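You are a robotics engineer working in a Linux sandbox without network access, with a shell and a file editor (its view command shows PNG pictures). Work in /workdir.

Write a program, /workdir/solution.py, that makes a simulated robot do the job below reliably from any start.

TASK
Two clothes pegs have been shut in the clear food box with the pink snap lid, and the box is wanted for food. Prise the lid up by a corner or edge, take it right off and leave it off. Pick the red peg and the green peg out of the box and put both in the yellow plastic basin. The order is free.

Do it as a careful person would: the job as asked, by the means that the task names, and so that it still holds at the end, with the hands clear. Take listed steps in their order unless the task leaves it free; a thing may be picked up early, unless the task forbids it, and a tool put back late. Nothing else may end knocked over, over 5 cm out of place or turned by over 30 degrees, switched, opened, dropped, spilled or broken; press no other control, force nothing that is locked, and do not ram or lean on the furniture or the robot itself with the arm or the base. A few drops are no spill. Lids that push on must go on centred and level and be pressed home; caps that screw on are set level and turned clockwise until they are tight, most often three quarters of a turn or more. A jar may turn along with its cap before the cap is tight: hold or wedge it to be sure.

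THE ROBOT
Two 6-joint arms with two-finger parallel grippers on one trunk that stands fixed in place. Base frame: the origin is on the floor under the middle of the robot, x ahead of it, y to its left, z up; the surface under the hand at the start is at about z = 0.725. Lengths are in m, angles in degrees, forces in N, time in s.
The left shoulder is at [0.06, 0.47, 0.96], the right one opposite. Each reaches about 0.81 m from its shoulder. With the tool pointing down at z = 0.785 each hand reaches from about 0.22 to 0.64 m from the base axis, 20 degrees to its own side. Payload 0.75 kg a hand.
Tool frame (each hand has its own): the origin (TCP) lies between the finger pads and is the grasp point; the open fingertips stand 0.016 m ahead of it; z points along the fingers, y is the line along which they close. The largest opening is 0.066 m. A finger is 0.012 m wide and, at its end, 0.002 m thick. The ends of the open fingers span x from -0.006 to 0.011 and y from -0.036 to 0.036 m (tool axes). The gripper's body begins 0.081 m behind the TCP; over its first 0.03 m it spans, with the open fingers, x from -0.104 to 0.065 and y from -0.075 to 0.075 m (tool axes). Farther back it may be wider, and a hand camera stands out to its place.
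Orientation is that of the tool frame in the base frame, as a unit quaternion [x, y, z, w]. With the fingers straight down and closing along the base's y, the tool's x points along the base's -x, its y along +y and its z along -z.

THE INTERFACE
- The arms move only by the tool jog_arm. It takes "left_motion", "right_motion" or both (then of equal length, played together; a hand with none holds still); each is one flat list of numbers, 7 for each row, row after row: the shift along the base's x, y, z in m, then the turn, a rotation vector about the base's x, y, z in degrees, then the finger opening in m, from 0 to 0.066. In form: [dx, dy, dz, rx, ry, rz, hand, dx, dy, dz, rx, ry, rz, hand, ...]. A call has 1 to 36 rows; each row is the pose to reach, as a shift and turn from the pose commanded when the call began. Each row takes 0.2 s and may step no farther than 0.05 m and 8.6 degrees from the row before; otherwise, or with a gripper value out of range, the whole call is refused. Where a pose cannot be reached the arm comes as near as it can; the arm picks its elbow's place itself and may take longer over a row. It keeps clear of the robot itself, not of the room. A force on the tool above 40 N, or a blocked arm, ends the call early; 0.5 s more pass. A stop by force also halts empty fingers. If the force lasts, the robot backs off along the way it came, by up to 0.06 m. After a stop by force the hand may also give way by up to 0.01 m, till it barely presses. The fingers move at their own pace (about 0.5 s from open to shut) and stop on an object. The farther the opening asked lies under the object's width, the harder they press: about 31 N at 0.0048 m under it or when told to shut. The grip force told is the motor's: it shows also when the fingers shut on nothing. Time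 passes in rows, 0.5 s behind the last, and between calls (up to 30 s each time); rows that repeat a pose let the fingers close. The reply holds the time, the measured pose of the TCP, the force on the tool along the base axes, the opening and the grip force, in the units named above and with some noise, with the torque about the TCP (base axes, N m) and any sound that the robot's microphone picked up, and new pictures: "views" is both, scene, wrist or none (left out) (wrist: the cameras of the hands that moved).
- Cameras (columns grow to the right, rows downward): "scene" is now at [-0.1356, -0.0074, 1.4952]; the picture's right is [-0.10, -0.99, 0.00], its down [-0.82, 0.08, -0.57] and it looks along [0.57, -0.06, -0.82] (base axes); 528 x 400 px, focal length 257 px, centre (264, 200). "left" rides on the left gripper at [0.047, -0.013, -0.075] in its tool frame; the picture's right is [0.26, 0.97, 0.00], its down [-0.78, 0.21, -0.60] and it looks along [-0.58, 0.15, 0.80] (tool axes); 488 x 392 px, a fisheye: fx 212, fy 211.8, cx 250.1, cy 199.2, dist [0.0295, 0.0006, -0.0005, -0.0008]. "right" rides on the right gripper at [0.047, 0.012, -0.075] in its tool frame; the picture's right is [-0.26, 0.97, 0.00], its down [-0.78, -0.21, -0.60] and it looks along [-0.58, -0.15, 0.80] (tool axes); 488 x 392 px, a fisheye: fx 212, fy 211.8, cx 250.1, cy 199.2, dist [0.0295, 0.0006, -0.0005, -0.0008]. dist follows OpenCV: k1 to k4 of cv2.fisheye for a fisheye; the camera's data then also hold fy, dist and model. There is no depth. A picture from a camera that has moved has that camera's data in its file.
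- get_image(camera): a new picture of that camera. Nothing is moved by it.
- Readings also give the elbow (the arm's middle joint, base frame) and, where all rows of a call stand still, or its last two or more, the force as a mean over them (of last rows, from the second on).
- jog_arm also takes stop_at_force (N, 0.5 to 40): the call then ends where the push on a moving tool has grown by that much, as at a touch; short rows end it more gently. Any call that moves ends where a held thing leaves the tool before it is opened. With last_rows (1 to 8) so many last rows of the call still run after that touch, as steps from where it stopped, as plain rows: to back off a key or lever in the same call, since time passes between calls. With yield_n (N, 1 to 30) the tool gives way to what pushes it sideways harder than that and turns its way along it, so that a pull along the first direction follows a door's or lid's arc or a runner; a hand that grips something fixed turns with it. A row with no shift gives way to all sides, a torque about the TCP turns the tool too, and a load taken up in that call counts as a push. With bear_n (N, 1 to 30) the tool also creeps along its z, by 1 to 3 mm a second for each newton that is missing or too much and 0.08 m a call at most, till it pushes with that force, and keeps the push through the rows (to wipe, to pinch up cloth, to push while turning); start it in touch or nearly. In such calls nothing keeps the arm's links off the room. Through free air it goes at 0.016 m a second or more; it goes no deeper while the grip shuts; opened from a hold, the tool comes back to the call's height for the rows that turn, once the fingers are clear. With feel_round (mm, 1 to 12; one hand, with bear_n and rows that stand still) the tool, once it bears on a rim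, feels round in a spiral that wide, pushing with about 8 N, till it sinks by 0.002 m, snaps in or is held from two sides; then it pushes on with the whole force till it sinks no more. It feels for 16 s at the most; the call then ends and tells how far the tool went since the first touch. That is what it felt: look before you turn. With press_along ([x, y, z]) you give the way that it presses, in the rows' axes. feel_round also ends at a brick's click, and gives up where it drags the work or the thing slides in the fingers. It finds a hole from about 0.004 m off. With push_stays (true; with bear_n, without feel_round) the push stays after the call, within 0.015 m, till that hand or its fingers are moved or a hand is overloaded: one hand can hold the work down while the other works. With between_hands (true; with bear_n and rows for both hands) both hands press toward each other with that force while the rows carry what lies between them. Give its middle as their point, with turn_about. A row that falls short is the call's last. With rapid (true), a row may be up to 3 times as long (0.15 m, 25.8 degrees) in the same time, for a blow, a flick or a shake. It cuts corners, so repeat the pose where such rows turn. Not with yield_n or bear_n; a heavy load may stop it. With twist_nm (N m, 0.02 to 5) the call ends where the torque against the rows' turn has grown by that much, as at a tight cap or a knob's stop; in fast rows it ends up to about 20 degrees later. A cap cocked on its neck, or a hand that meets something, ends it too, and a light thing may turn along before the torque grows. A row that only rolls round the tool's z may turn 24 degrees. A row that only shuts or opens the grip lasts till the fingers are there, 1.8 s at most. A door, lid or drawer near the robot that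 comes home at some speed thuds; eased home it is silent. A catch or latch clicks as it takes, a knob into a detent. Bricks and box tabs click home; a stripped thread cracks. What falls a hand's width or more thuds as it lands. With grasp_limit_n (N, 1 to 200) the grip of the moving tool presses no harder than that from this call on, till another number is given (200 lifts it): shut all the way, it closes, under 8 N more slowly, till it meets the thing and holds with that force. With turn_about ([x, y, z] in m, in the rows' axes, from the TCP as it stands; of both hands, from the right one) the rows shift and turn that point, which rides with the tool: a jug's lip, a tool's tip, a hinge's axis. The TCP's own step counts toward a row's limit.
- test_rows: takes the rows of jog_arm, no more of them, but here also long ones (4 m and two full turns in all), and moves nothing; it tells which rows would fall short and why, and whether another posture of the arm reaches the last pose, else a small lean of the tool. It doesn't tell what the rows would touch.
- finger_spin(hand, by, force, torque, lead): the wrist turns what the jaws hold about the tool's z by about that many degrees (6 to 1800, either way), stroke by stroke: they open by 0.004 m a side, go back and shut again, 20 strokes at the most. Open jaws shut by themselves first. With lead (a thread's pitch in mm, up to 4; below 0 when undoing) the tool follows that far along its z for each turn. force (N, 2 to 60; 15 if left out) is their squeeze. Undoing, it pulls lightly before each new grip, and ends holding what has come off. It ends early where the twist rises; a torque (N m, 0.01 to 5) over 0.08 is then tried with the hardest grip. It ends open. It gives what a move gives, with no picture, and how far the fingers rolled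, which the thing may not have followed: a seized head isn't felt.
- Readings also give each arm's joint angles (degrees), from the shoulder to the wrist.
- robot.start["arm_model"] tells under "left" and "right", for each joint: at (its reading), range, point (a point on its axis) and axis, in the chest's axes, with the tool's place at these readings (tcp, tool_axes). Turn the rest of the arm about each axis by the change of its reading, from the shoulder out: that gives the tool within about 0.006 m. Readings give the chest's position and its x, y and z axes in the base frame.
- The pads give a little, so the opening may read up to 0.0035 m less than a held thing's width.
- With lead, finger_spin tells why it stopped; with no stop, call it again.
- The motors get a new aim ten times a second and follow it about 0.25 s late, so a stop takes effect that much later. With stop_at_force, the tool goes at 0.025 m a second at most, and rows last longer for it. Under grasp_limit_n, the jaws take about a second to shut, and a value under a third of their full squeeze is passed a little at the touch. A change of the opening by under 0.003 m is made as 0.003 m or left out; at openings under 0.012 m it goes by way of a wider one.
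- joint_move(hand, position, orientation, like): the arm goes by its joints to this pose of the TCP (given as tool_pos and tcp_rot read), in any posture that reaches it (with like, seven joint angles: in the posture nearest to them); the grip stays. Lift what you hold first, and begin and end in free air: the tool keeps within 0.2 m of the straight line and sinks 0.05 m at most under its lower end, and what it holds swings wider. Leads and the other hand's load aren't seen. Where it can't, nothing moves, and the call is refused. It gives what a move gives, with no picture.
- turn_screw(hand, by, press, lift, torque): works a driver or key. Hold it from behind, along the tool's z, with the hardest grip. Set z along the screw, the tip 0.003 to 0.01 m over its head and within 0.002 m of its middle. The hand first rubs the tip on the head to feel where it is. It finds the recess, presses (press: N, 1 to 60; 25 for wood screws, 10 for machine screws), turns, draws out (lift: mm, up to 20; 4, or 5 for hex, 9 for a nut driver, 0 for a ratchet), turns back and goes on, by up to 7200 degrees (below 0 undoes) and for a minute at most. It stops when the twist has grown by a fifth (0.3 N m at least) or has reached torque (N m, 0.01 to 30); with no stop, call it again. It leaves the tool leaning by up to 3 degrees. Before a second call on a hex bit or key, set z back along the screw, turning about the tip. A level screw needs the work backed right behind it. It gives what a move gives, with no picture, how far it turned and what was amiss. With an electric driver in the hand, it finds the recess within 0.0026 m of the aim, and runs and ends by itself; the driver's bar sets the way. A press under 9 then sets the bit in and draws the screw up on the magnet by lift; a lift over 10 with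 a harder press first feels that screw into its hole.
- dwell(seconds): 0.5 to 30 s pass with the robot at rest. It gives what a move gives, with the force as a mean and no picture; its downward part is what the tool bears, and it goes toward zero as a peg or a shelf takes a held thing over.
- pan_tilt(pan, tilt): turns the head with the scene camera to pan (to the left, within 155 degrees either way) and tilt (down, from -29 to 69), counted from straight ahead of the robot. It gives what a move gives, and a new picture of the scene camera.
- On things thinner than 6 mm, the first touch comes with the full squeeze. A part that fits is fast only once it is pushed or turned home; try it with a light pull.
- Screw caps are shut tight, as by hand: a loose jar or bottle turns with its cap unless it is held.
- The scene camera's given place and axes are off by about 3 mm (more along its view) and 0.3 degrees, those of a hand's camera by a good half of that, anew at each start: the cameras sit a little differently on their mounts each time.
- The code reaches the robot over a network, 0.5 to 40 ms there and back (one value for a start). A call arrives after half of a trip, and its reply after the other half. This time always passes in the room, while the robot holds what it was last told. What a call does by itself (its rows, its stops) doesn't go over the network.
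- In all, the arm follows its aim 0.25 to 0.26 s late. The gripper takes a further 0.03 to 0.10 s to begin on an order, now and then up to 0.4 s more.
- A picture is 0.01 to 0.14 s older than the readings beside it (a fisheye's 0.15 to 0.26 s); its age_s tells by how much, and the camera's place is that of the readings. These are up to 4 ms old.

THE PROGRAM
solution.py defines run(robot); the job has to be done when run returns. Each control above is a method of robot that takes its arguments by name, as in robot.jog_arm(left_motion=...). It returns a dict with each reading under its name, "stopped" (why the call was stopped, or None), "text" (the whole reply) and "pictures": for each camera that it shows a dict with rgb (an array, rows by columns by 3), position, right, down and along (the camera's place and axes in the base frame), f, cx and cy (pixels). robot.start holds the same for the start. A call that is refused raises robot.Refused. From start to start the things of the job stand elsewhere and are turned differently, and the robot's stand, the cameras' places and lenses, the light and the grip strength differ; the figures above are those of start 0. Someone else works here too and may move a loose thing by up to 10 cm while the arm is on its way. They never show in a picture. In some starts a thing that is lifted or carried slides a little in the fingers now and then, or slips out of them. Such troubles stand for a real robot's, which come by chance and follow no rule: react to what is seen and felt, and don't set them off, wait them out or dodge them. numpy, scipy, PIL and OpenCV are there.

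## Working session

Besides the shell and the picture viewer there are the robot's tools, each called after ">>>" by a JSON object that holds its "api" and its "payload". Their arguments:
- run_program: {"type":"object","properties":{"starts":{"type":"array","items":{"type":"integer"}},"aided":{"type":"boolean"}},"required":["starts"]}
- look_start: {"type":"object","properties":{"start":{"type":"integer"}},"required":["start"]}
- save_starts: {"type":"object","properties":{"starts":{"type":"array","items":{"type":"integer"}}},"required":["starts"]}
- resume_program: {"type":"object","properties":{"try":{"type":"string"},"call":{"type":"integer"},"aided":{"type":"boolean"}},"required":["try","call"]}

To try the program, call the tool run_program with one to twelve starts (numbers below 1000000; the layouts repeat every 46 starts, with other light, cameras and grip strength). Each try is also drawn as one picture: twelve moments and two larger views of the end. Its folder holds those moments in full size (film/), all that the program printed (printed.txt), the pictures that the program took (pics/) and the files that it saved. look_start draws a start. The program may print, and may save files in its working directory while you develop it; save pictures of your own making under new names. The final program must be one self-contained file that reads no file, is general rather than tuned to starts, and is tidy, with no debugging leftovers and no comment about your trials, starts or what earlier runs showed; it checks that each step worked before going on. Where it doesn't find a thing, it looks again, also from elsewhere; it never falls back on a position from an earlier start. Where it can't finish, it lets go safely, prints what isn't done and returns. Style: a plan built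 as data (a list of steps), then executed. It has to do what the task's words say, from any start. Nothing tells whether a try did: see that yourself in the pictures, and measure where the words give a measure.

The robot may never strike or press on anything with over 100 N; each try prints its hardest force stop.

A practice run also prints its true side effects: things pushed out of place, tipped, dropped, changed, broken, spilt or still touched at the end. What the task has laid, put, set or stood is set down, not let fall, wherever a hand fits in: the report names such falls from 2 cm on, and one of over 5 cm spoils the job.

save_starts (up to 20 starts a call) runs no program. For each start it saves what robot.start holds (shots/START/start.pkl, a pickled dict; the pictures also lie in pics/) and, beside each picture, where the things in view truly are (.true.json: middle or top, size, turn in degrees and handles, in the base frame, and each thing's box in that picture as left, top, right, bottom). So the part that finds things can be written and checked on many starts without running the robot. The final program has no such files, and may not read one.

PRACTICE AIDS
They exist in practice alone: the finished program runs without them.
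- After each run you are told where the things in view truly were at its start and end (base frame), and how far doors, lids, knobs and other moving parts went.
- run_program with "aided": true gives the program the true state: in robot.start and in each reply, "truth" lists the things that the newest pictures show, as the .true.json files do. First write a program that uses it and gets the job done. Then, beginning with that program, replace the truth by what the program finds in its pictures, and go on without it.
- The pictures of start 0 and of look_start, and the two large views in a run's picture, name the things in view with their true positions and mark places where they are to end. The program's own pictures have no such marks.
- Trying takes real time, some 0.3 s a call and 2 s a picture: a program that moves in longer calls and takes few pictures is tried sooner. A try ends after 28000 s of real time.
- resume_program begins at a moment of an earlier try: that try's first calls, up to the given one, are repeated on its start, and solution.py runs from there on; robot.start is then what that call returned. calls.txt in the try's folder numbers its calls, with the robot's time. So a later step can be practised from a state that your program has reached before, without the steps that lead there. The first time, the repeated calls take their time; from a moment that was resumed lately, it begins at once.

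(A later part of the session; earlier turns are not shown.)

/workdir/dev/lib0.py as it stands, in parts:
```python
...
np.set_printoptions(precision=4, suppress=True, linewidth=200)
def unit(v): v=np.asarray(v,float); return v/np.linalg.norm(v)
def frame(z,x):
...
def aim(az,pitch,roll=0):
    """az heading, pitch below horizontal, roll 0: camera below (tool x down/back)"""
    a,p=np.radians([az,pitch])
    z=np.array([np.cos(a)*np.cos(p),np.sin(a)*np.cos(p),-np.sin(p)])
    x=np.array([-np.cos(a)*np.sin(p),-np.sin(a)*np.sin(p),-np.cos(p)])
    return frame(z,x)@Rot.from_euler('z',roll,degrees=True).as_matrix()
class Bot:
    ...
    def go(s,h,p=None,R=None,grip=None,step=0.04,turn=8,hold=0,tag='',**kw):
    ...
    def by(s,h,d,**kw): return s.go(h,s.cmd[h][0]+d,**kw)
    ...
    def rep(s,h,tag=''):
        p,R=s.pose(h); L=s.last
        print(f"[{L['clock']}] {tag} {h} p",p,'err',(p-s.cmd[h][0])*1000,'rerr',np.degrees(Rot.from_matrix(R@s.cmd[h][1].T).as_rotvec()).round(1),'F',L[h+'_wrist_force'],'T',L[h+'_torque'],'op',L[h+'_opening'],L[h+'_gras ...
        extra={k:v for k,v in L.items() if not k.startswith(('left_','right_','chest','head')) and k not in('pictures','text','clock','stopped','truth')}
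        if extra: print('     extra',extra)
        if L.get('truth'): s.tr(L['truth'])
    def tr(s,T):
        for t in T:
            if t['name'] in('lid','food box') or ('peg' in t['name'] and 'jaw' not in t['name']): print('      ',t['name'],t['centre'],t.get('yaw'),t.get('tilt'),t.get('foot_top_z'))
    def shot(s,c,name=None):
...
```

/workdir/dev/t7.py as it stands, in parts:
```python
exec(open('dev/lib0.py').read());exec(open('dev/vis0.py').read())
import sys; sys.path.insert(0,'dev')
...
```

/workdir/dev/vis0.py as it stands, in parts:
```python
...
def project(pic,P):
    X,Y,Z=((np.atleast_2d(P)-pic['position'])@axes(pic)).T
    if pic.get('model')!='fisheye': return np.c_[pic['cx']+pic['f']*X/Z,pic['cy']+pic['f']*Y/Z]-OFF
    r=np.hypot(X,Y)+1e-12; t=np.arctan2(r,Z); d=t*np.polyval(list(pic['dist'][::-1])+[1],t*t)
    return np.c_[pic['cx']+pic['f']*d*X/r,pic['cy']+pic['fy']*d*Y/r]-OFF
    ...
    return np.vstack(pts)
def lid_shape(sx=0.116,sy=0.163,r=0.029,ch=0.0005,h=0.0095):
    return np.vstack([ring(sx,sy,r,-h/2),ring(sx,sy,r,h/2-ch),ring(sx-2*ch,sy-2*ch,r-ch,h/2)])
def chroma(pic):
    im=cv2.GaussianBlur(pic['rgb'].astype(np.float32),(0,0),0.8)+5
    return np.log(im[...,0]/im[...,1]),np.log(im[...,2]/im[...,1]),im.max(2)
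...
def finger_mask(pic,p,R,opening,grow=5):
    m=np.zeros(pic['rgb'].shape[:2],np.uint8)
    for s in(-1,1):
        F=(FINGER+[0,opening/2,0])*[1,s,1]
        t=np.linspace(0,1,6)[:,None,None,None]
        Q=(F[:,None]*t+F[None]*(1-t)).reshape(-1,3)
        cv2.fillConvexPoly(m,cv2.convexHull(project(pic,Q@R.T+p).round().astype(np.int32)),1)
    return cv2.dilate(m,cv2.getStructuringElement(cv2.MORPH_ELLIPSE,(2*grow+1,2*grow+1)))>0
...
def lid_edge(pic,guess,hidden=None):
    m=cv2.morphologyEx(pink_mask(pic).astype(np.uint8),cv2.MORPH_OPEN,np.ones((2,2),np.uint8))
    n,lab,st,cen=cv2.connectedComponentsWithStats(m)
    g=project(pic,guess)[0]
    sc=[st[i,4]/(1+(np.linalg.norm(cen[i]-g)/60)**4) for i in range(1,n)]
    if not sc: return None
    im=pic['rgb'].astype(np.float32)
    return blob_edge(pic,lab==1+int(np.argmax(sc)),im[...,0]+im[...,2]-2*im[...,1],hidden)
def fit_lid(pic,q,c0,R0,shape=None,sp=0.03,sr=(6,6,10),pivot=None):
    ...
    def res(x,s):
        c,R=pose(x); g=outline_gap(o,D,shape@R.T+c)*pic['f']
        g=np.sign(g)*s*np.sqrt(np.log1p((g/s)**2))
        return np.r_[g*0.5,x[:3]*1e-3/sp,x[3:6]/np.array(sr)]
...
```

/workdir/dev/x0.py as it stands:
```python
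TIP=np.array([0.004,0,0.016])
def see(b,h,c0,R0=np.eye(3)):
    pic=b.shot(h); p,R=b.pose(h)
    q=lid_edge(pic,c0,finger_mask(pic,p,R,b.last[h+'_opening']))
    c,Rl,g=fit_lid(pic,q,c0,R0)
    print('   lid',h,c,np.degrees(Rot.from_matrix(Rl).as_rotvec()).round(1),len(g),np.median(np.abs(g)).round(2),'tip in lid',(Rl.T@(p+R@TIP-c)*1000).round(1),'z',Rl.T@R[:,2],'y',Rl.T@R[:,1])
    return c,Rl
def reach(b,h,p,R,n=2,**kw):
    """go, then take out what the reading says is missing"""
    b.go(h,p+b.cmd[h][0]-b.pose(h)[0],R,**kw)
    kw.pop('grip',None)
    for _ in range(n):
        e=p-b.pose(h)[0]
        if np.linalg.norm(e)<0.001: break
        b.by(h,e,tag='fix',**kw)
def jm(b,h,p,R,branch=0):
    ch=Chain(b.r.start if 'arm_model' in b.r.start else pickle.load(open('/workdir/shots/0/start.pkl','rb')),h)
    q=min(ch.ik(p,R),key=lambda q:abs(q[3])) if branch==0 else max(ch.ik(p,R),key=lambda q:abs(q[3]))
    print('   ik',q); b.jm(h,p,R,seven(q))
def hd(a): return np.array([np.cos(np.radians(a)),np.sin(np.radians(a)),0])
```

View /workdir/dev/o.png

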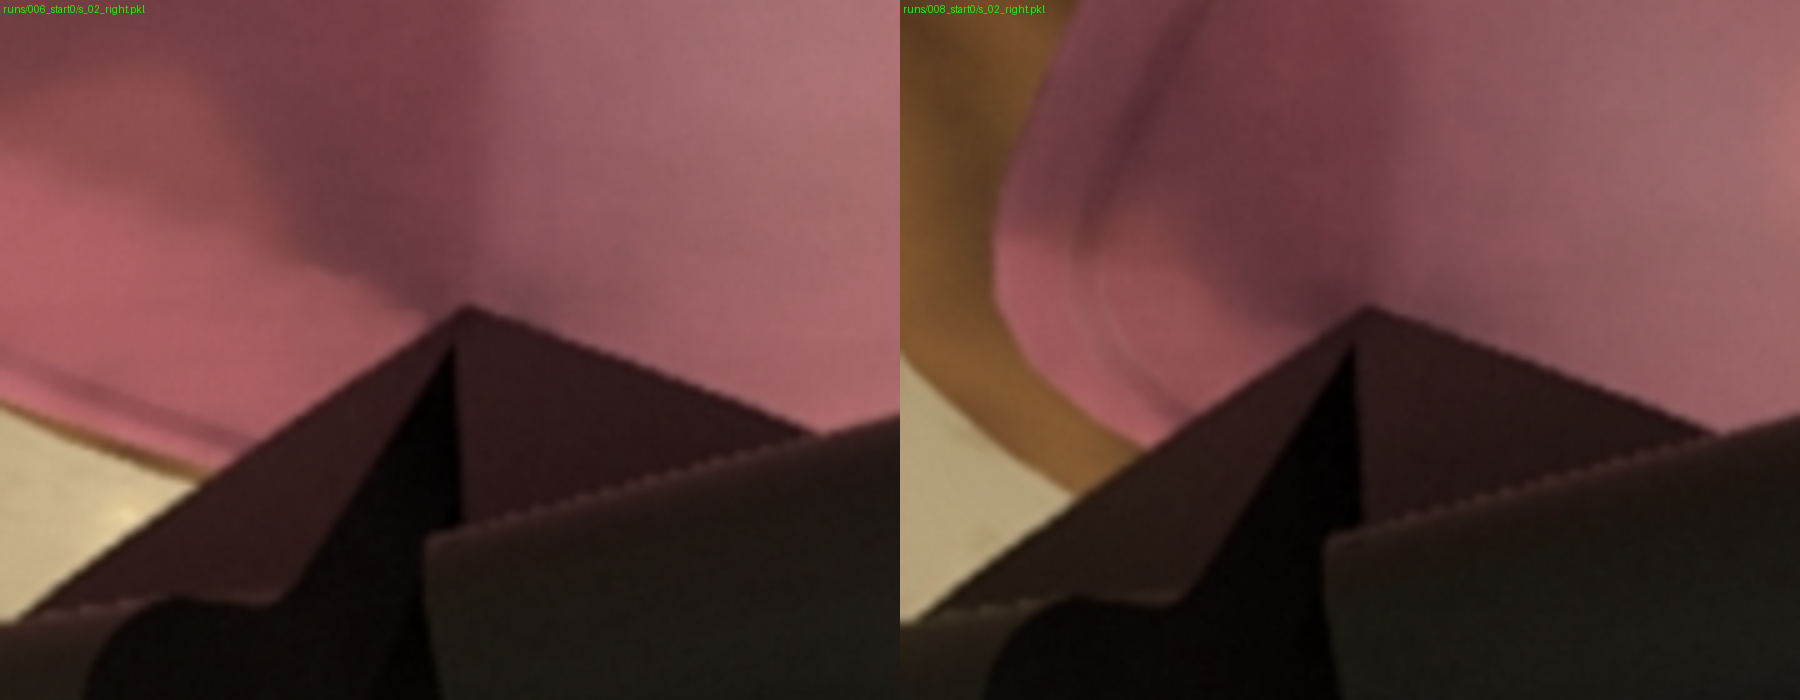

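```bash
cd /workdir; python3 - <<'E'
s=open('dev/vis0.py').read()
a=s.index('def lid_shape');b=s.index('def chroma')
s=s[:a]+'''def se(a,b,z,m=48,n=5):
    t=np.linspace(0,2*np.pi,m,endpoint=False);c,s=np.cos(t),np.sin(t);r=(np.abs(c)**n+np.abs(s)**n)**(-1/n)
    return np.c_[a*r*c,b*r*s,np.full(m,z)]
def lid_shape(): return np.vstack([se(0.0568,0.0789,-0.0047),se(0.0573,0.0794,0.0034),se(0.0566,0.0787,0.0046)])
'''+s[b:]
s=s.replace("*pic['f']\n        g=np.sign","*pic['f']+0.3\n        g=np.sign").replace("@R.T+c)*pic['f']\n    return c,R,g","@R.T+c)*pic['f']+0.3\n    return c,R,g")
open('dev/vis0.py','w').write(s)
E
cat > dev/t8.py <<'E'
exec(open('dev/lib0.py').read());exec(open('dev/vis0.py').read())
from PIL import Image
out=[]
def load(f):
    d=pickle.load(open(f'runs/{f}.pkl','rb'));pic=d['pic'];h=f.split('_')[-1];rd=d['read']
    p=np.array(rd[h+'_tool_pos']);R=Rot.from_quat(rd[h+'_tcp_rot']).as_matrix()
    return pic,p,R,finger_mask(pic,p,R,rd[h+'_opening']),[np.array(t['centre']) for t in d['truth'] if t['name']=='lid'][0]
for f,x0 in [('004_start1/s_08_right',220),('005_start0/s_03_left',150)]:
    pic,p,R,hid,c0=load(f)
    q=lid_edge(pic,c0,hid);c,Rl,g=fit_lid(pic,q,c0,np.eye(3))
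    print(f,c,np.degrees(Rot.from_matrix(Rl).as_rotvec()),np.median(np.abs(g)),'tip',Rl.T@(p+R@[0.004,0,0.016]-c))
    S=5;im=cv2.resize(pic['rgb'],None,fx=S,fy=S,interpolation=cv2.INTER_CUBIC)
    for P,col in[(se(0.0525,0.0745,-0.005,90),(0,0,255)),(se(0.047,0.069,-0.056,90),(0,255,0))]:
        for a in (project(pic,P@Rl.T+c)+.5)*S: cv2.circle(im,tuple(a.astype(int)),2,col,-1)
    out.append(im[100:1100,x0*S:x0*S+850])
Image.fromarray(np.hstack(out)).save('dev/o.png')
E
python3 dev/t8.py
```

```text
004_start1/s_08_right [0.3954 0.1078 0.8112] [3.0336 2.6295 0.825 ] 0.14334110655551652 tip [-0.0497 -0.1141  0.0229]
005_start0/s_03_left [0.4622 0.0241 0.8127] [ 1.3247 -0.8173 -0.2846] 0.22246995683080317 tip [-0.0572  0.0709 -0.002 ]
```

View /workdir/dev/o.png

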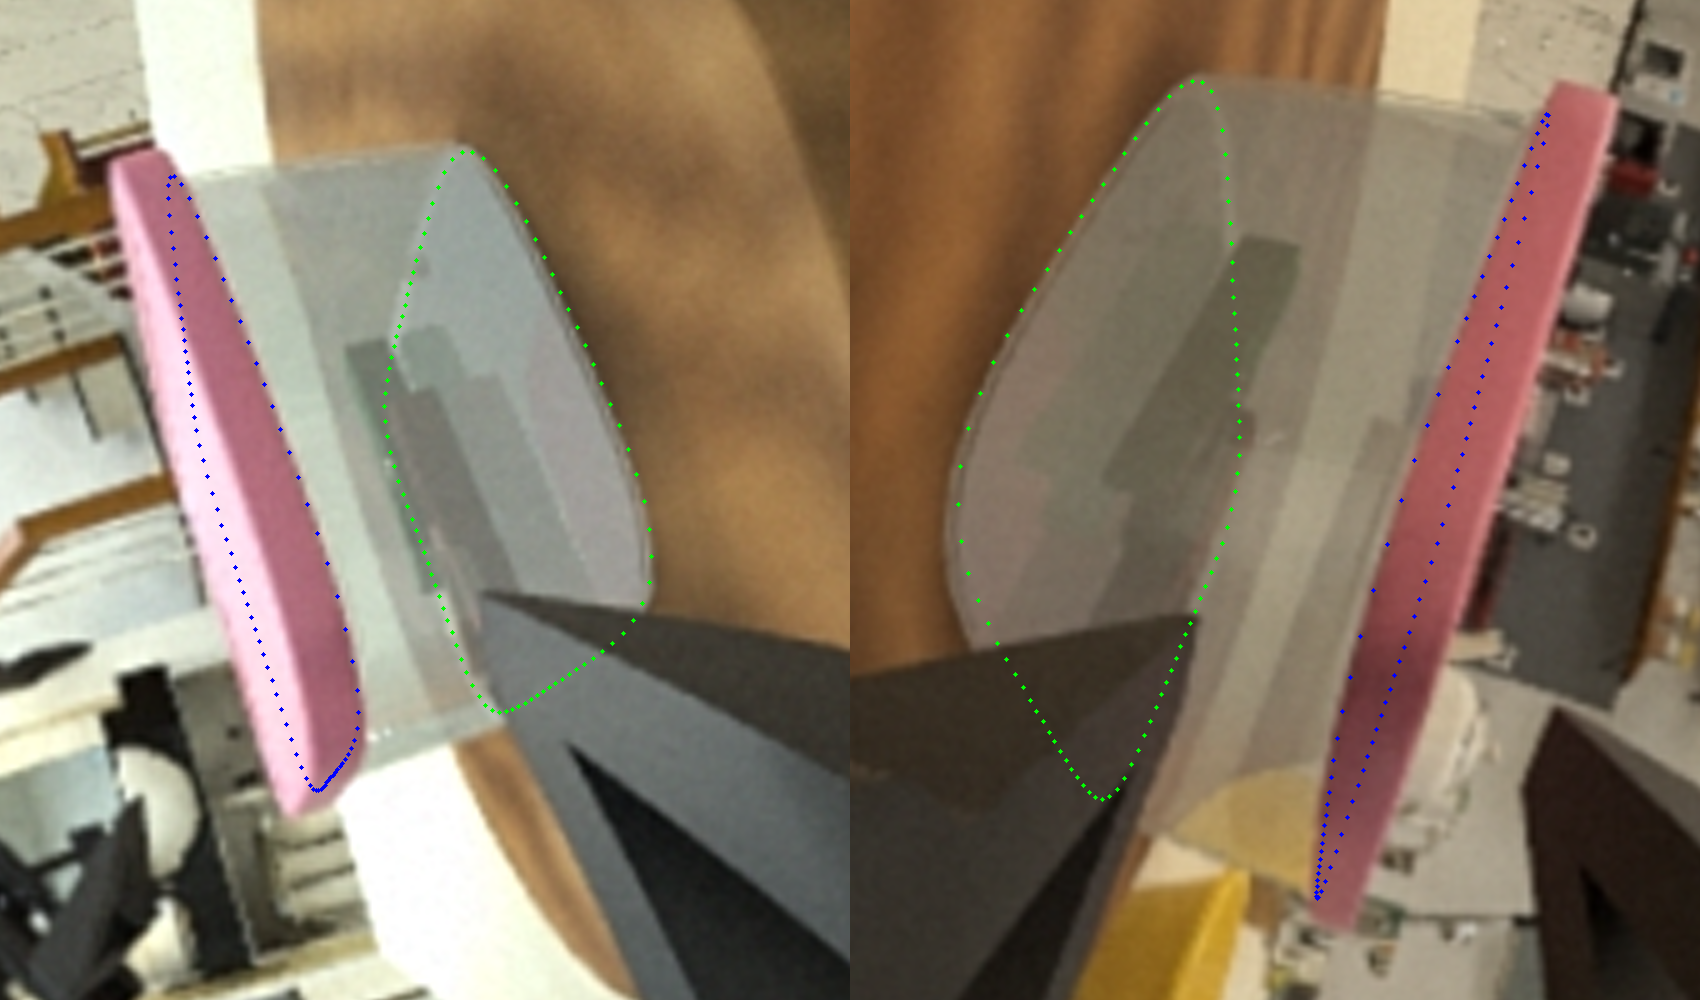

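```bash
cd /workdir; cat > dev/e4.py <<'E'
def run(robot):
    b=Bot(robot)
    c=np.array([0.45,0.02,0.816])
    az=-45;Rg=aim(az,35,0)
    mid=np.array([-0.0275,0.0495,-0.03])
    jm(b,'left',c+mid-0.09*hd(az)+[0,0,0.10],Rg)
    cl,Rl=see(b,'left',c)
    def at(d,z): R=Rl@Rg; return cl+Rl@(mid+d*hd(az)+[0,0,z])-R@TIP,R
    reach(b,'left',*at(-0.06,0.045))
    cl,Rl=see(b,'left',cl,Rl)
    reach(b,'left',*at(-0.035,0.0))
    cl,Rl=see(b,'left',cl,Rl)
    reach(b,'left',*at(0.0,0.0),step=0.004)
    see(b,'left',cl,Rl)
    for g in(0.06,0.055,0.05,0.04):
        b.go('left',grip=g,hold=4)
        see(b,'left',cl,Rl)
    b.by('left',[0,0,0.03],step=0.004)
    see(b,'left',cl,Rl)
E
cat dev/lib0.py dev/kin0.py dev/vis0.py dev/x0.py dev/e4.py > solution.py
python3 - <<'E'
s=open('/workdir/dev/lib0.py').read()
s=s.replace("""            if t['name'] in('lid','food box') or ('peg' in t['name'] and 'jaw' not in t['name']): print(""","""            if t['name'] in('lid','food box'): print(""")
s=s.replace("if not k.startswith(('left_','right_','chest','head'))","if not k.startswith(('left_','right_','chest','head')) and 'joints allow' not in k")
s=s.replace("        if L.get('truth'): s.tr(L['truth'])\n","        if L.get('truth') and not QUIET: s.tr(L['truth'])\n")
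s=s.replace("def unit(v)","QUIET=True\ndef unit(v)")
open('/workdir/dev/lib0.py','w').write(s)
E
cat dev/lib0.py dev/kin0.py dev/vis0.py dev/x0.py dev/e4.py > solution.py
```

```text
(no output)
```

>>> {"api": "run_program", "payload": {"starts": [0], "aided": true}}

```text
start 0: the program ran to its end; ended at 23 s after 24 calls; force stops 0; side effects: none; picture: runs/009_start0/film.png
truly, at the start (base frame, m): food box middle [0.45, 0.02, 0.789], turned 90.0 degrees; plastic basin middle [0.364, -0.228, 0.751], turned -159.0 degrees; lid middle [0.45, 0.02, 0.816], turned 90.0 degrees; round chopping board middle [0.47, 0.02, 0.742], turned 90.0 degrees; clothes peg middle [0.651, 0.214, 0.73], turned 90.0 degrees; clothes peg jaw middle [0.651, 0.225, 0.73], turned to -0.0 degrees (shut 0.0, open 26.0)
truly, at the end (base frame, m): food box middle [0.487, -0.007, 0.789], turned 86.0 degrees; clothes peg middle [0.474, -0.008, 0.769], turned 86.0 degrees; plastic basin middle [0.364, -0.228, 0.751], turned -159.0 degrees; clothes peg middle [0.499, 0.012, 0.769], turned 87.0 degrees; clothes peg jaw middle [0.474, 0.003, 0.769], turned to -0.0 degrees (shut 0.0, open 26.0); lid middle [0.487, -0.007, 0.816], turned 86.0 degrees; clothes peg jaw middle [0.499, 0.022, 0.769], turned to -0.0 degrees (shut 0.0, open 26.0); round chopping board middle [0.47, 0.02, 0.742], turned 90.0 degrees; clothes peg middle [0.651, 0.214, 0.73], turned 90.0 degrees; clothes peg jaw middle [0.651, 0.225, 0.73], turned to -0.0 degrees (shut 0.0, open 26.0)
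truly, parts that move: clothes peg jaw turns from 0 (shut) to 26 (open) degrees: -0 at the start, -0 to -0 on the way, -0 at the end; clothes peg jaw turns from 0 (shut) to 26 (open) degrees: -0 at the start, -0 to -0 on the way, -0 at the end; clothes peg jaw turns from 0 (shut) to 26 (open) degrees: -0 at the start, -0 to -0 on the way, -0 at the end; clothes peg jaw turns from 0 (shut) to 26 (open) degrees: -0 at the start, -0 to -0 on the way, -0 at the end; clothes peg jaw turns from 0 (shut) to 26 (open) degrees: -0 at the start, -0 to -0 on the way, -0 at the end; clothes peg jaw turns from 0 (shut) to 26 (open) degrees: -0 at the start, -0 to -0 on the way, -0 at the end; clothes peg jaw turns from 0 (shut) to 26 (open) degrees: -0 at the start, -0 to -0 on the way, -0 at the end; clothes peg jaw turns from 0 (shut) to 26 (open) degrees: -0 at the start, -0 to -0 on the way, -0 at the end
, 0.817]
       lid [0.475, 0.008, 0.816] 84.0 0 [0.811, 0.821]
   lid left [0.4825 0.0057 0.8195] [-1.  -6.4 -0.4] 261 0.54 tip in lid [-39.6  57.3 -31.6] z [ 0.5546 -0.5175 -0.6516] y [ 0.6406  0.7653 -0.0627]
[14.8]  left p [0.4391 0.0692 0.7955] err [ -3.6503   5.5741 -11.1654] rerr [0.9 1.3 0.4] F [-5.6, 8.2, 1.2] T [-0.2, -0.31, -0.05] op 0.06 0.4 q [49.1, 37.1, 0.0, 110.3, 18.3, -22.8, -11.5] 
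       food box [0.476, 0.005, 0.789] 85.0 0 [0.76, 0.817]
       lid [0.476, 0.005, 0.816] 85.0 0 [0.811, 0.821]
   lid left [0.4821 0.0075 0.8187] [-1.6 -5.3  2.2] 232 1.11 tip in lid [-35.8  57.1 -30.9] z [ 0.5421 -0.5352 -0.6479] y [ 0.6724  0.7386 -0.0475]
[16.7]  left p [0.4391 0.0687 0.7958] err [ -3.6503   5.0741 -10.8654] rerr [1.1 0.8 0.2] F [-2.8, 3.9, -0.1] T [-0.16, -0.34, -0.03] op 0.055 0.0 q [49.2, 37.1, 0.0, 110.3, 18.6, -23.0, -12.2] 
       food box [0.478, 0.002, 0.789] 87.0 0 [0.76, 0.817]
       lid [0.478, 0.002, 0.816] 87.0 0 [0.811, 0.821]
   lid left [0.4873 0.0062 0.8191] [-1.7 -5.1  3.9] 213 0.58 tip in lid [-39.   59.3 -30.5] z [ 0.5317 -0.5516 -0.6426] y [ 0.6978  0.7154 -0.0367]
[18.4]  left p [0.439  0.0684 0.7959] err [ -3.7503   4.7741 -10.7654] rerr [1.  0.9 0.4] F [-2.0, 3.5, 0.4] T [-0.07, -0.16, -0.05] op 0.0502 0.8 q [49.3, 37.1, 0.0, 110.2, 18.8, -22.9, -12.3] 
       food box [0.479, 0.001, 0.789] 87.0 0 [0.76, 0.817]
       lid [0.479, 0.001, 0.816] 87.0 0 [0.811, 0.821]
   lid left [0.485  0.0065 0.8176] [-1.7 -4.6  3.5] 203 1.27 tip in lid [-36.8  58.1 -29.5] z [ 0.5425 -0.5474 -0.6372] y [ 0.6903  0.7228 -0.0333]
[20.4]  left p [0.4382 0.0669 0.7962] err [ -4.5503   3.2741 -10.4654] rerr [ 0.9  0.9 -0.2] F [-4.2, 3.5, 2.2] T [-0.15, -0.17, 0.12] op 0.0401 0.0 q [49.3, 37.1, 0.0, 110.2, 17.7, -22.9, -11.4] 
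       food box [0.487, -0.007, 0.789] 86.0 0 [0.76, 0.817]
       lid [0.487, -0.007, 0.816] 86.0 0 [0.811, 0.821]
   lid left [0.4849 0.0115 0.8157] [-2.5 -2.9  1.1] 165 2.79 tip in lid [-39.   50.4 -27.9] z [ 0.5776 -0.523  -0.6267] y [ 0.669   0.7432 -0.0036]
[22.7]  left p [0.4387 0.0676 0.8143] err [ -4.0503   3.9741 -22.3654] rerr [ 1.6  1.6 -0.3] F [8.6, -8.8, -10.5] T [-0.16, -0.3, 0.05] op 0.0401 0.1 q [49.2, 34.0, 0.0, 110.2, 20.9, -19.1, -14.9] 
       food box [0.487, -0.007, 0.789] 86.0 0 [0.76, 0.817]
       lid [0.487, -0.007, 0.816] 86.0 0 [0.811, 0.821]
   lid left [ 0.4992 -0.0012  0.8141] [0.4 0.8 2.7] 149 0.18 tip in lid [-49.4  64.1 -13.6] z [ 0.5933 -0.5624 -0.576 ] y [0.689  0.7248 0.0021]
```

```bash
cd /workdir; ls; ls dev runs; cat dev/lib0.py dev/kin0.py dev/vis0.py dev/x0.py
```

```text
dev
pics
runs
shots
solution.py
start0
dev:
cam.py
col.py
e1.py
e2.py
e3.py
e4.py
fing.py
kin0.py
last.sh
lib0.py
m0.png
m1.png
m2.png
m3.png
mont.py
o.png
o2.png
ov.py
pr.sh
show.py
summ.py
t1.py
t2.py
t3.py
t4.py
t5.py
t6.py
t7.py
t8.py
tips.py
tri.py
vis0.py
x0.py

runs:
004_start1
005_start0
006_start0
007_start0
008_start0
009_start0
import numpy as np, cv2, pickle, json
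from scipy.spatial.transform import Rotation as Rot
np.set_printoptions(precision=4, suppress=True, linewidth=200)
QUIET=True
def unit(v): v=np.asarray(v,float); return v/np.linalg.norm(v)
def frame(z,x):
    z=unit(z); x=np.asarray(x,float); x=unit(x-z*(x@z)); return np.c_[x,np.cross(z,x),z]
def aim(az,pitch,roll=0):
    """az heading, pitch below horizontal, roll 0: camera below (tool x down/back)"""
    a,p=np.radians([az,pitch])
    z=np.array([np.cos(a)*np.cos(p),np.sin(a)*np.cos(p),-np.sin(p)])
    x=np.array([-np.cos(a)*np.sin(p),-np.sin(a)*np.sin(p),-np.cos(p)])
    return frame(z,x)@Rot.from_euler('z',roll,degrees=True).as_matrix()
class Bot:
    def __init__(s,robot):
        s.r=robot; s.last=robot.start; s.cmd={}; s.grip={}; s.n=0
        for h in ('left','right'):
            s.cmd[h]=s.pose(h); s.grip[h]=s.last[h+'_opening']
    def pose(s,h): return np.array(s.last[h+'_tool_pos']),Rot.from_quat(s.last[h+'_tcp_rot']).as_matrix()
    def rows(s,h,p,R,grip,step=0.04,turn=8,n=None,hold=0):
        p0,R0=s.cmd[h]; d=p-p0; w=np.degrees(Rot.from_matrix(R@R0.T).as_rotvec())
        n=n or max(1,int(np.ceil(max(np.linalg.norm(d)/step,np.linalg.norm(w)/turn))))
        return [list(d*k/n)+list(w*k/n)+[grip] for k in list(range(1,n+1))+[n]*hold]
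    def go(s,h,p=None,R=None,grip=None,step=0.04,turn=8,hold=0,tag='',**kw):
        p=s.cmd[h][0] if p is None else np.asarray(p,float); R=s.cmd[h][1] if R is None else R
        grip=s.grip[h] if grip is None else grip
        rows=s.rows(h,p,R,grip,step,turn,hold=hold)
        before=s.pose(h)
        if len(rows)>36:
            r=rows[29]; p0,R0=s.cmd[h]
            s.go(h,p0+r[:3],Rot.from_rotvec(np.radians(r[3:6])).as_matrix()@R0,grip,step,turn)
            return s.go(h,p,R,grip,step,turn,hold,tag,**kw)
        s.last=s.r.jog_arm(**{h+'_motion':[float(v) for r in rows for v in r]},**kw)
        s.grip[h]=grip
        s.cmd[h]=(p,R) if not s.last['stopped'] else s.pose(h)
        s.rep(h,tag); return s.last
    def by(s,h,d,**kw): return s.go(h,s.cmd[h][0]+d,**kw)
    def jm(s,h,p,R,like=None):
        kw={} if like is None else dict(like=[float(v) for v in like])
        s.last=s.r.joint_move(hand=h,position=[float(v) for v in p],orientation=[float(v) for v in Rot.from_matrix(R).as_quat()],**kw)
        s.cmd[h]=(np.array(p,float),R); s.rep(h,'jm')
    def rep(s,h,tag=''):
        p,R=s.pose(h); L=s.last
        print(f"[{L['clock']}] {tag} {h} p",p,'err',(p-s.cmd[h][0])*1000,'rerr',np.degrees(Rot.from_matrix(R@s.cmd[h][1].T).as_rotvec()).round(1),'F',L[h+'_wrist_force'],'T',L[h+'_torque'],'op',L[h+'_opening'],L[h+'_grasp_force'],'q',L[h+'_joint angles'],'STOP '+str(L['stopped']) if L['stopped'] else '')
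        extra={k:v for k,v in L.items() if not k.startswith(('left_','right_','chest','head')) and 'joints allow' not in k and k not in('pictures','text','clock','stopped','truth')}
        if extra: print('     extra',extra)
        if L.get('truth') and not QUIET: s.tr(L['truth'])
    def tr(s,T):
        for t in T:
            if t['name'] in('lid','food box'): print('      ',t['name'],t['centre'],t.get('yaw'),t.get('tilt'),t.get('foot_top_z'))
    def shot(s,c,name=None):
        r=s.r.get_image(camera=c); p=r['pictures'][c]
        s.n+=1
        pickle.dump(dict(pic=p,read={k:v for k,v in s.last.items() if k!='pictures'},truth=r.get('truth')),open(f'{name or "s"}_{s.n:02d}_{c}.pkl','wb'))
        if r.get('truth'): s.tr(r['truth'])
        return p
def rot(axis,deg): return Rot.from_rotvec(np.radians(deg)*unit(axis)).as_matrix()
class Chain:
    J=[0,1,3,4,5,6]
    def __init__(s,start,h):
        m=start['arm_model'][h]; C=np.array(start['chest axes']).T; o=np.array(start['chest position'])
        s.at=np.array(m['at'])[s.J]; s.range=np.array(m['range'])[s.J]
        s.pt=np.array(m['point'])[s.J]@C.T+o; s.ax=np.array([unit(a) for a in np.array(m['axis'])[s.J]])@C.T
        s.p=C@m['tcp']+o; s.R=Rot.from_matrix(C@np.array(m['tool_axes']).T).as_matrix()
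        s.S=s.pt[1]; s.L1=np.linalg.norm(s.pt[2]-s.pt[1]); s.L2=np.linalg.norm(s.pt[4]-s.pt[2]); s.L3=np.linalg.norm(s.p-s.pt[4])
    def fk(s,q,upto=6):
        R=np.eye(3); t=np.zeros(3); pts=[]
        for k in range(upto):
            pts.append(R@s.pt[k]+t)
            A=rot(s.ax[k],q[k]-s.at[k]); t=t+R@(s.pt[k]-A@s.pt[k]); R=R@A
        return R@s.p+t,R@s.R,pts,R
    def ik(s,p,R):
        """both wrist postures; [] when out of reach"""
        w=p-R[:,2]*s.L3-s.S; d=np.linalg.norm(w)
        if d>s.L1+s.L2-1e-4: return []
        def he(v): return np.degrees(np.arctan2(v[1],v[0])),np.degrees(np.arctan2(v[2],np.hypot(v[0],v[1])))
        h0,e1=he(s.pt[2]-s.pt[1]); h0,e2=he(s.pt[4]-s.pt[2]); h,e=he(w)
        a=np.degrees(np.arccos(np.clip((s.L1**2+d*d-s.L2**2)/(2*s.L1*d),-1,1))); b=np.degrees(np.arccos(np.clip((s.L2**2+d*d-s.L1**2)/(2*s.L2*d),-1,1)))
        q=[s.at[0]+(h-h0)*s.ax[0][2],s.at[1]+e1-(e+a),s.at[2]+(a+b)-(e1-e2),0,0,0]
        R0=s.fk(q)[1]; A=s.fk(q,3)[3]
        # roll, pitch, roll about the forearm
        F=frame(R0[:,2],A@s.ax[2]); M=F.T@R@R0.T@F
        s4=np.sign((A@s.ax[3])@F[:,2]); s6=np.sign(s.ax[5]@s.R[:,2])
        import warnings
        with warnings.catch_warnings():
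            warnings.simplefilter('ignore'); x,y,z=Rot.from_matrix(M).as_euler('ZXZ',degrees=True)
        wr=lambda v:(v+180)%360-180
        return [np.array(q[:3]+[wr(s4*x),y,wr(s6*z)]),np.array(q[:3]+[wr(s4*(x+180)),-y,wr(s6*(z+180))])]
    def margin(s,q): return min((q-s.range[:,0]).min(),(s.range[:,1]-q).min())
def seven(q): return [q[0],q[1],0,q[2],q[3],q[4],q[5]]
from scipy.optimize import least_squares
from scipy.ndimage import map_coordinates
LID=np.array([0.116,0.163,0.010]); LID_R=0.024
def axes(pic): return np.c_[pic['right'],pic['down'],pic['along']]
def project(pic,P):
    X,Y,Z=((np.atleast_2d(P)-pic['position'])@axes(pic)).T
    if pic.get('model')!='fisheye': return np.c_[pic['cx']+pic['f']*X/Z,pic['cy']+pic['f']*Y/Z]-OFF
    r=np.hypot(X,Y)+1e-12; t=np.arctan2(r,Z); d=t*np.polyval(list(pic['dist'][::-1])+[1],t*t)
    return np.c_[pic['cx']+pic['f']*d*X/r,pic['cy']+pic['fy']*d*Y/r]-OFF
OFF=0.5
def rays(pic,px):
    px=np.atleast_2d(px)+OFF
    x=(px[:,0]-pic['cx'])/pic['f']; y=(px[:,1]-pic['cy'])/pic.get('fy',pic['f'])
    if pic.get('model')!='fisheye': v=np.c_[x,y,np.ones_like(x)]
    else:
        d=np.hypot(x,y)+1e-12; t=d.copy()
        for _ in range(8): t=d/np.polyval(list(pic['dist'][::-1])+[1],t*t)
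        v=np.c_[np.sin(t)*x/d,np.sin(t)*y/d,np.cos(t)]
    v=v@axes(pic).T
    return v/np.linalg.norm(v,axis=1,keepdims=True)
def ring(sx,sy,r,z,n=7):
    pts=[]
    for k,(a,b) in enumerate([(1,1),(-1,1),(-1,-1),(1,-1)]):
        t=np.linspace(0,np.pi/2,n)+k*np.pi/2
        pts.append(np.c_[a*(sx/2-r)+r*np.cos(t),b*(sy/2-r)+r*np.sin(t),np.full(n,z)])
    return np.vstack(pts)
def se(a,b,z,m=48,n=5):
    t=np.linspace(0,2*np.pi,m,endpoint=False);c,s=np.cos(t),np.sin(t);r=(np.abs(c)**n+np.abs(s)**n)**(-1/n)
    return np.c_[a*r*c,b*r*s,np.full(m,z)]
def lid_shape(): return np.vstack([se(0.0568,0.0789,-0.0047),se(0.0573,0.0794,0.0034),se(0.0566,0.0787,0.0046)])
def chroma(pic):
    im=cv2.GaussianBlur(pic['rgb'].astype(np.float32),(0,0),0.8)+5
    return np.log(im[...,0]/im[...,1]),np.log(im[...,2]/im[...,1]),im.max(2)
def pink_mask(pic):
    u,v,V=chroma(pic)
    im=cv2.GaussianBlur(pic['rgb'].astype(np.float32),(0,0),0.8)
    return (u>0.08)&(u<0.9)&(v>-0.1)&(v<0.35)&(im[...,0]+im[...,2]-2*im[...,1]>25)
FINGER=np.array([(0.0085,0,0.016),(-0.001,0,0.016),(0.0085,0.002,0.016),(0.022,0.0,-0.04),(-0.015,0,-0.06),(0.028,0,-0.058),(0.022,0.018,-0.035),(-0.015,0.018,-0.035),(0.028,0.03,-0.058),(0.028,0.03,-0.045)])
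def finger_mask(pic,p,R,opening,grow=5):
    m=np.zeros(pic['rgb'].shape[:2],np.uint8)
    for s in(-1,1):
        F=(FINGER+[0,opening/2,0])*[1,s,1]
        t=np.linspace(0,1,6)[:,None,None,None]
        Q=(F[:,None]*t+F[None]*(1-t)).reshape(-1,3)
        cv2.fillConvexPoly(m,cv2.convexHull(project(pic,Q@R.T+p).round().astype(np.int32)),1)
    return cv2.dilate(m,cv2.getStructuringElement(cv2.MORPH_ELLIPSE,(2*grow+1,2*grow+1)))>0
def blob_edge(pic,blob,feat,hidden=None):
    c=max(cv2.findContours(blob.astype(np.uint8),cv2.RETR_EXTERNAL,cv2.CHAIN_APPROX_NONE)[0],key=len)[:,0].astype(float)
    t=np.roll(c,-3,0)-np.roll(c,3,0); n=np.c_[-t[:,1],t[:,0]]/(np.linalg.norm(t,axis=1,keepdims=True)+1e-9)
    s=np.arange(-3.5,3.6,0.25)
    P=c[:,None]+n[:,None]*s[None,:,None]
    f=map_coordinates(feat,[P[...,1],P[...,0]],order=1,mode='nearest')
    hi,lo=f[:,:5].mean(1),f[:,-5:].mean(1)
    e=s[0]+0.25*(np.clip((f-lo[:,None])/np.maximum(hi-lo,1)[:,None],0,1).sum(1)-0.5)
    q=c+n*e[:,None]
    H,W=blob.shape
    ok=(hi-lo>20)&(c[:,0]>3)&(c[:,0]<W-4)&(c[:,1]>3)&(c[:,1]<H-4)
    if pic.get('model')=='fisheye': ok&=np.hypot(c[:,0]-pic['cx'],c[:,1]-pic['cy'])<238
    if hidden is not None: ok&=~hidden[c[:,1].astype(int),c[:,0].astype(int)]
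    return q[ok]
def outline_gap(origin,D,P):
    """angle of each ray D outside the outline of the convex body P"""
    V=P-origin; V/=np.linalg.norm(V,axis=1,keepdims=True)
    B=frame(V.mean(0),[0.3,0.5,0.8]); W=V@B
    H=V[cv2.convexHull((W[:,:2]/W[:,2:]).astype(np.float32)*1000,returnPoints=False)[:,0]]
    N=np.cross(H,np.roll(H,-1,0)); N/=np.linalg.norm(N,axis=1,keepdims=True)+1e-12
    N*=-np.sign(N@B[:,2])[:,None]
    return (D@N.T).max(1)
def lid_edge(pic,guess,hidden=None):
    m=cv2.morphologyEx(pink_mask(pic).astype(np.uint8),cv2.MORPH_OPEN,np.ones((2,2),np.uint8))
    n,lab,st,cen=cv2.connectedComponentsWithStats(m)
    g=project(pic,guess)[0]
    sc=[st[i,4]/(1+(np.linalg.norm(cen[i]-g)/60)**4) for i in range(1,n)]
    if not sc: return None
    im=pic['rgb'].astype(np.float32)
    return blob_edge(pic,lab==1+int(np.argmax(sc)),im[...,0]+im[...,2]-2*im[...,1],hidden)
def fit_lid(pic,q,c0,R0,shape=None,sp=0.03,sr=(6,6,10),pivot=None):
    shape=lid_shape() if shape is None else shape
    D=rays(pic,q); o=np.array(pic['position'])
    def pose(x): return c0+x[:3]*1e-3,Rot.from_rotvec(np.radians(x[3:6])).as_matrix()@R0
    def res(x,s):
        c,R=pose(x); g=outline_gap(o,D,shape@R.T+c)*pic['f']+0.3
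        g=np.sign(g)*s*np.sqrt(np.log1p((g/s)**2))
        return np.r_[g*0.5,x[:3]*1e-3/sp,x[3:6]/np.array(sr)]
    x=np.zeros(6)
    for s in(20,4,1): x=least_squares(res,x,args=(s,),diff_step=None,x_scale=1,max_nfev=30).x
    c,R=pose(x); g=outline_gap(o,D,shape@R.T+c)*pic['f']+0.3
    return c,R,g
TIP=np.array([0.004,0,0.016])
def see(b,h,c0,R0=np.eye(3)):
    pic=b.shot(h); p,R=b.pose(h)
    q=lid_edge(pic,c0,finger_mask(pic,p,R,b.last[h+'_opening']))
    c,Rl,g=fit_lid(pic,q,c0,R0)
    print('   lid',h,c,np.degrees(Rot.from_matrix(Rl).as_rotvec()).round(1),len(g),np.median(np.abs(g)).round(2),'tip in lid',(Rl.T@(p+R@TIP-c)*1000).round(1),'z',Rl.T@R[:,2],'y',Rl.T@R[:,1])
    return c,Rl
def reach(b,h,p,R,n=2,**kw):
    """go, then take out what the reading says is missing"""
    b.go(h,p+b.cmd[h][0]-b.pose(h)[0],R,**kw)
    kw.pop('grip',None)
    for _ in range(n):
        e=p-b.pose(h)[0]
        if np.linalg.norm(e)<0.001: break
        b.by(h,e,tag='fix',**kw)
def jm(b,h,p,R,branch=0):
    ch=Chain(b.r.start if 'arm_model' in b.r.start else pickle.load(open('/workdir/shots/0/start.pkl','rb')),h)
    q=min(ch.ik(p,R),key=lambda q:abs(q[3])) if branch==0 else max(ch.ik(p,R),key=lambda q:abs(q[3]))
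    print('   ik',q); b.jm(h,p,R,seven(q))
def hd(a): return np.array([np.cos(np.radians(a)),np.sin(np.radians(a)),0])
```

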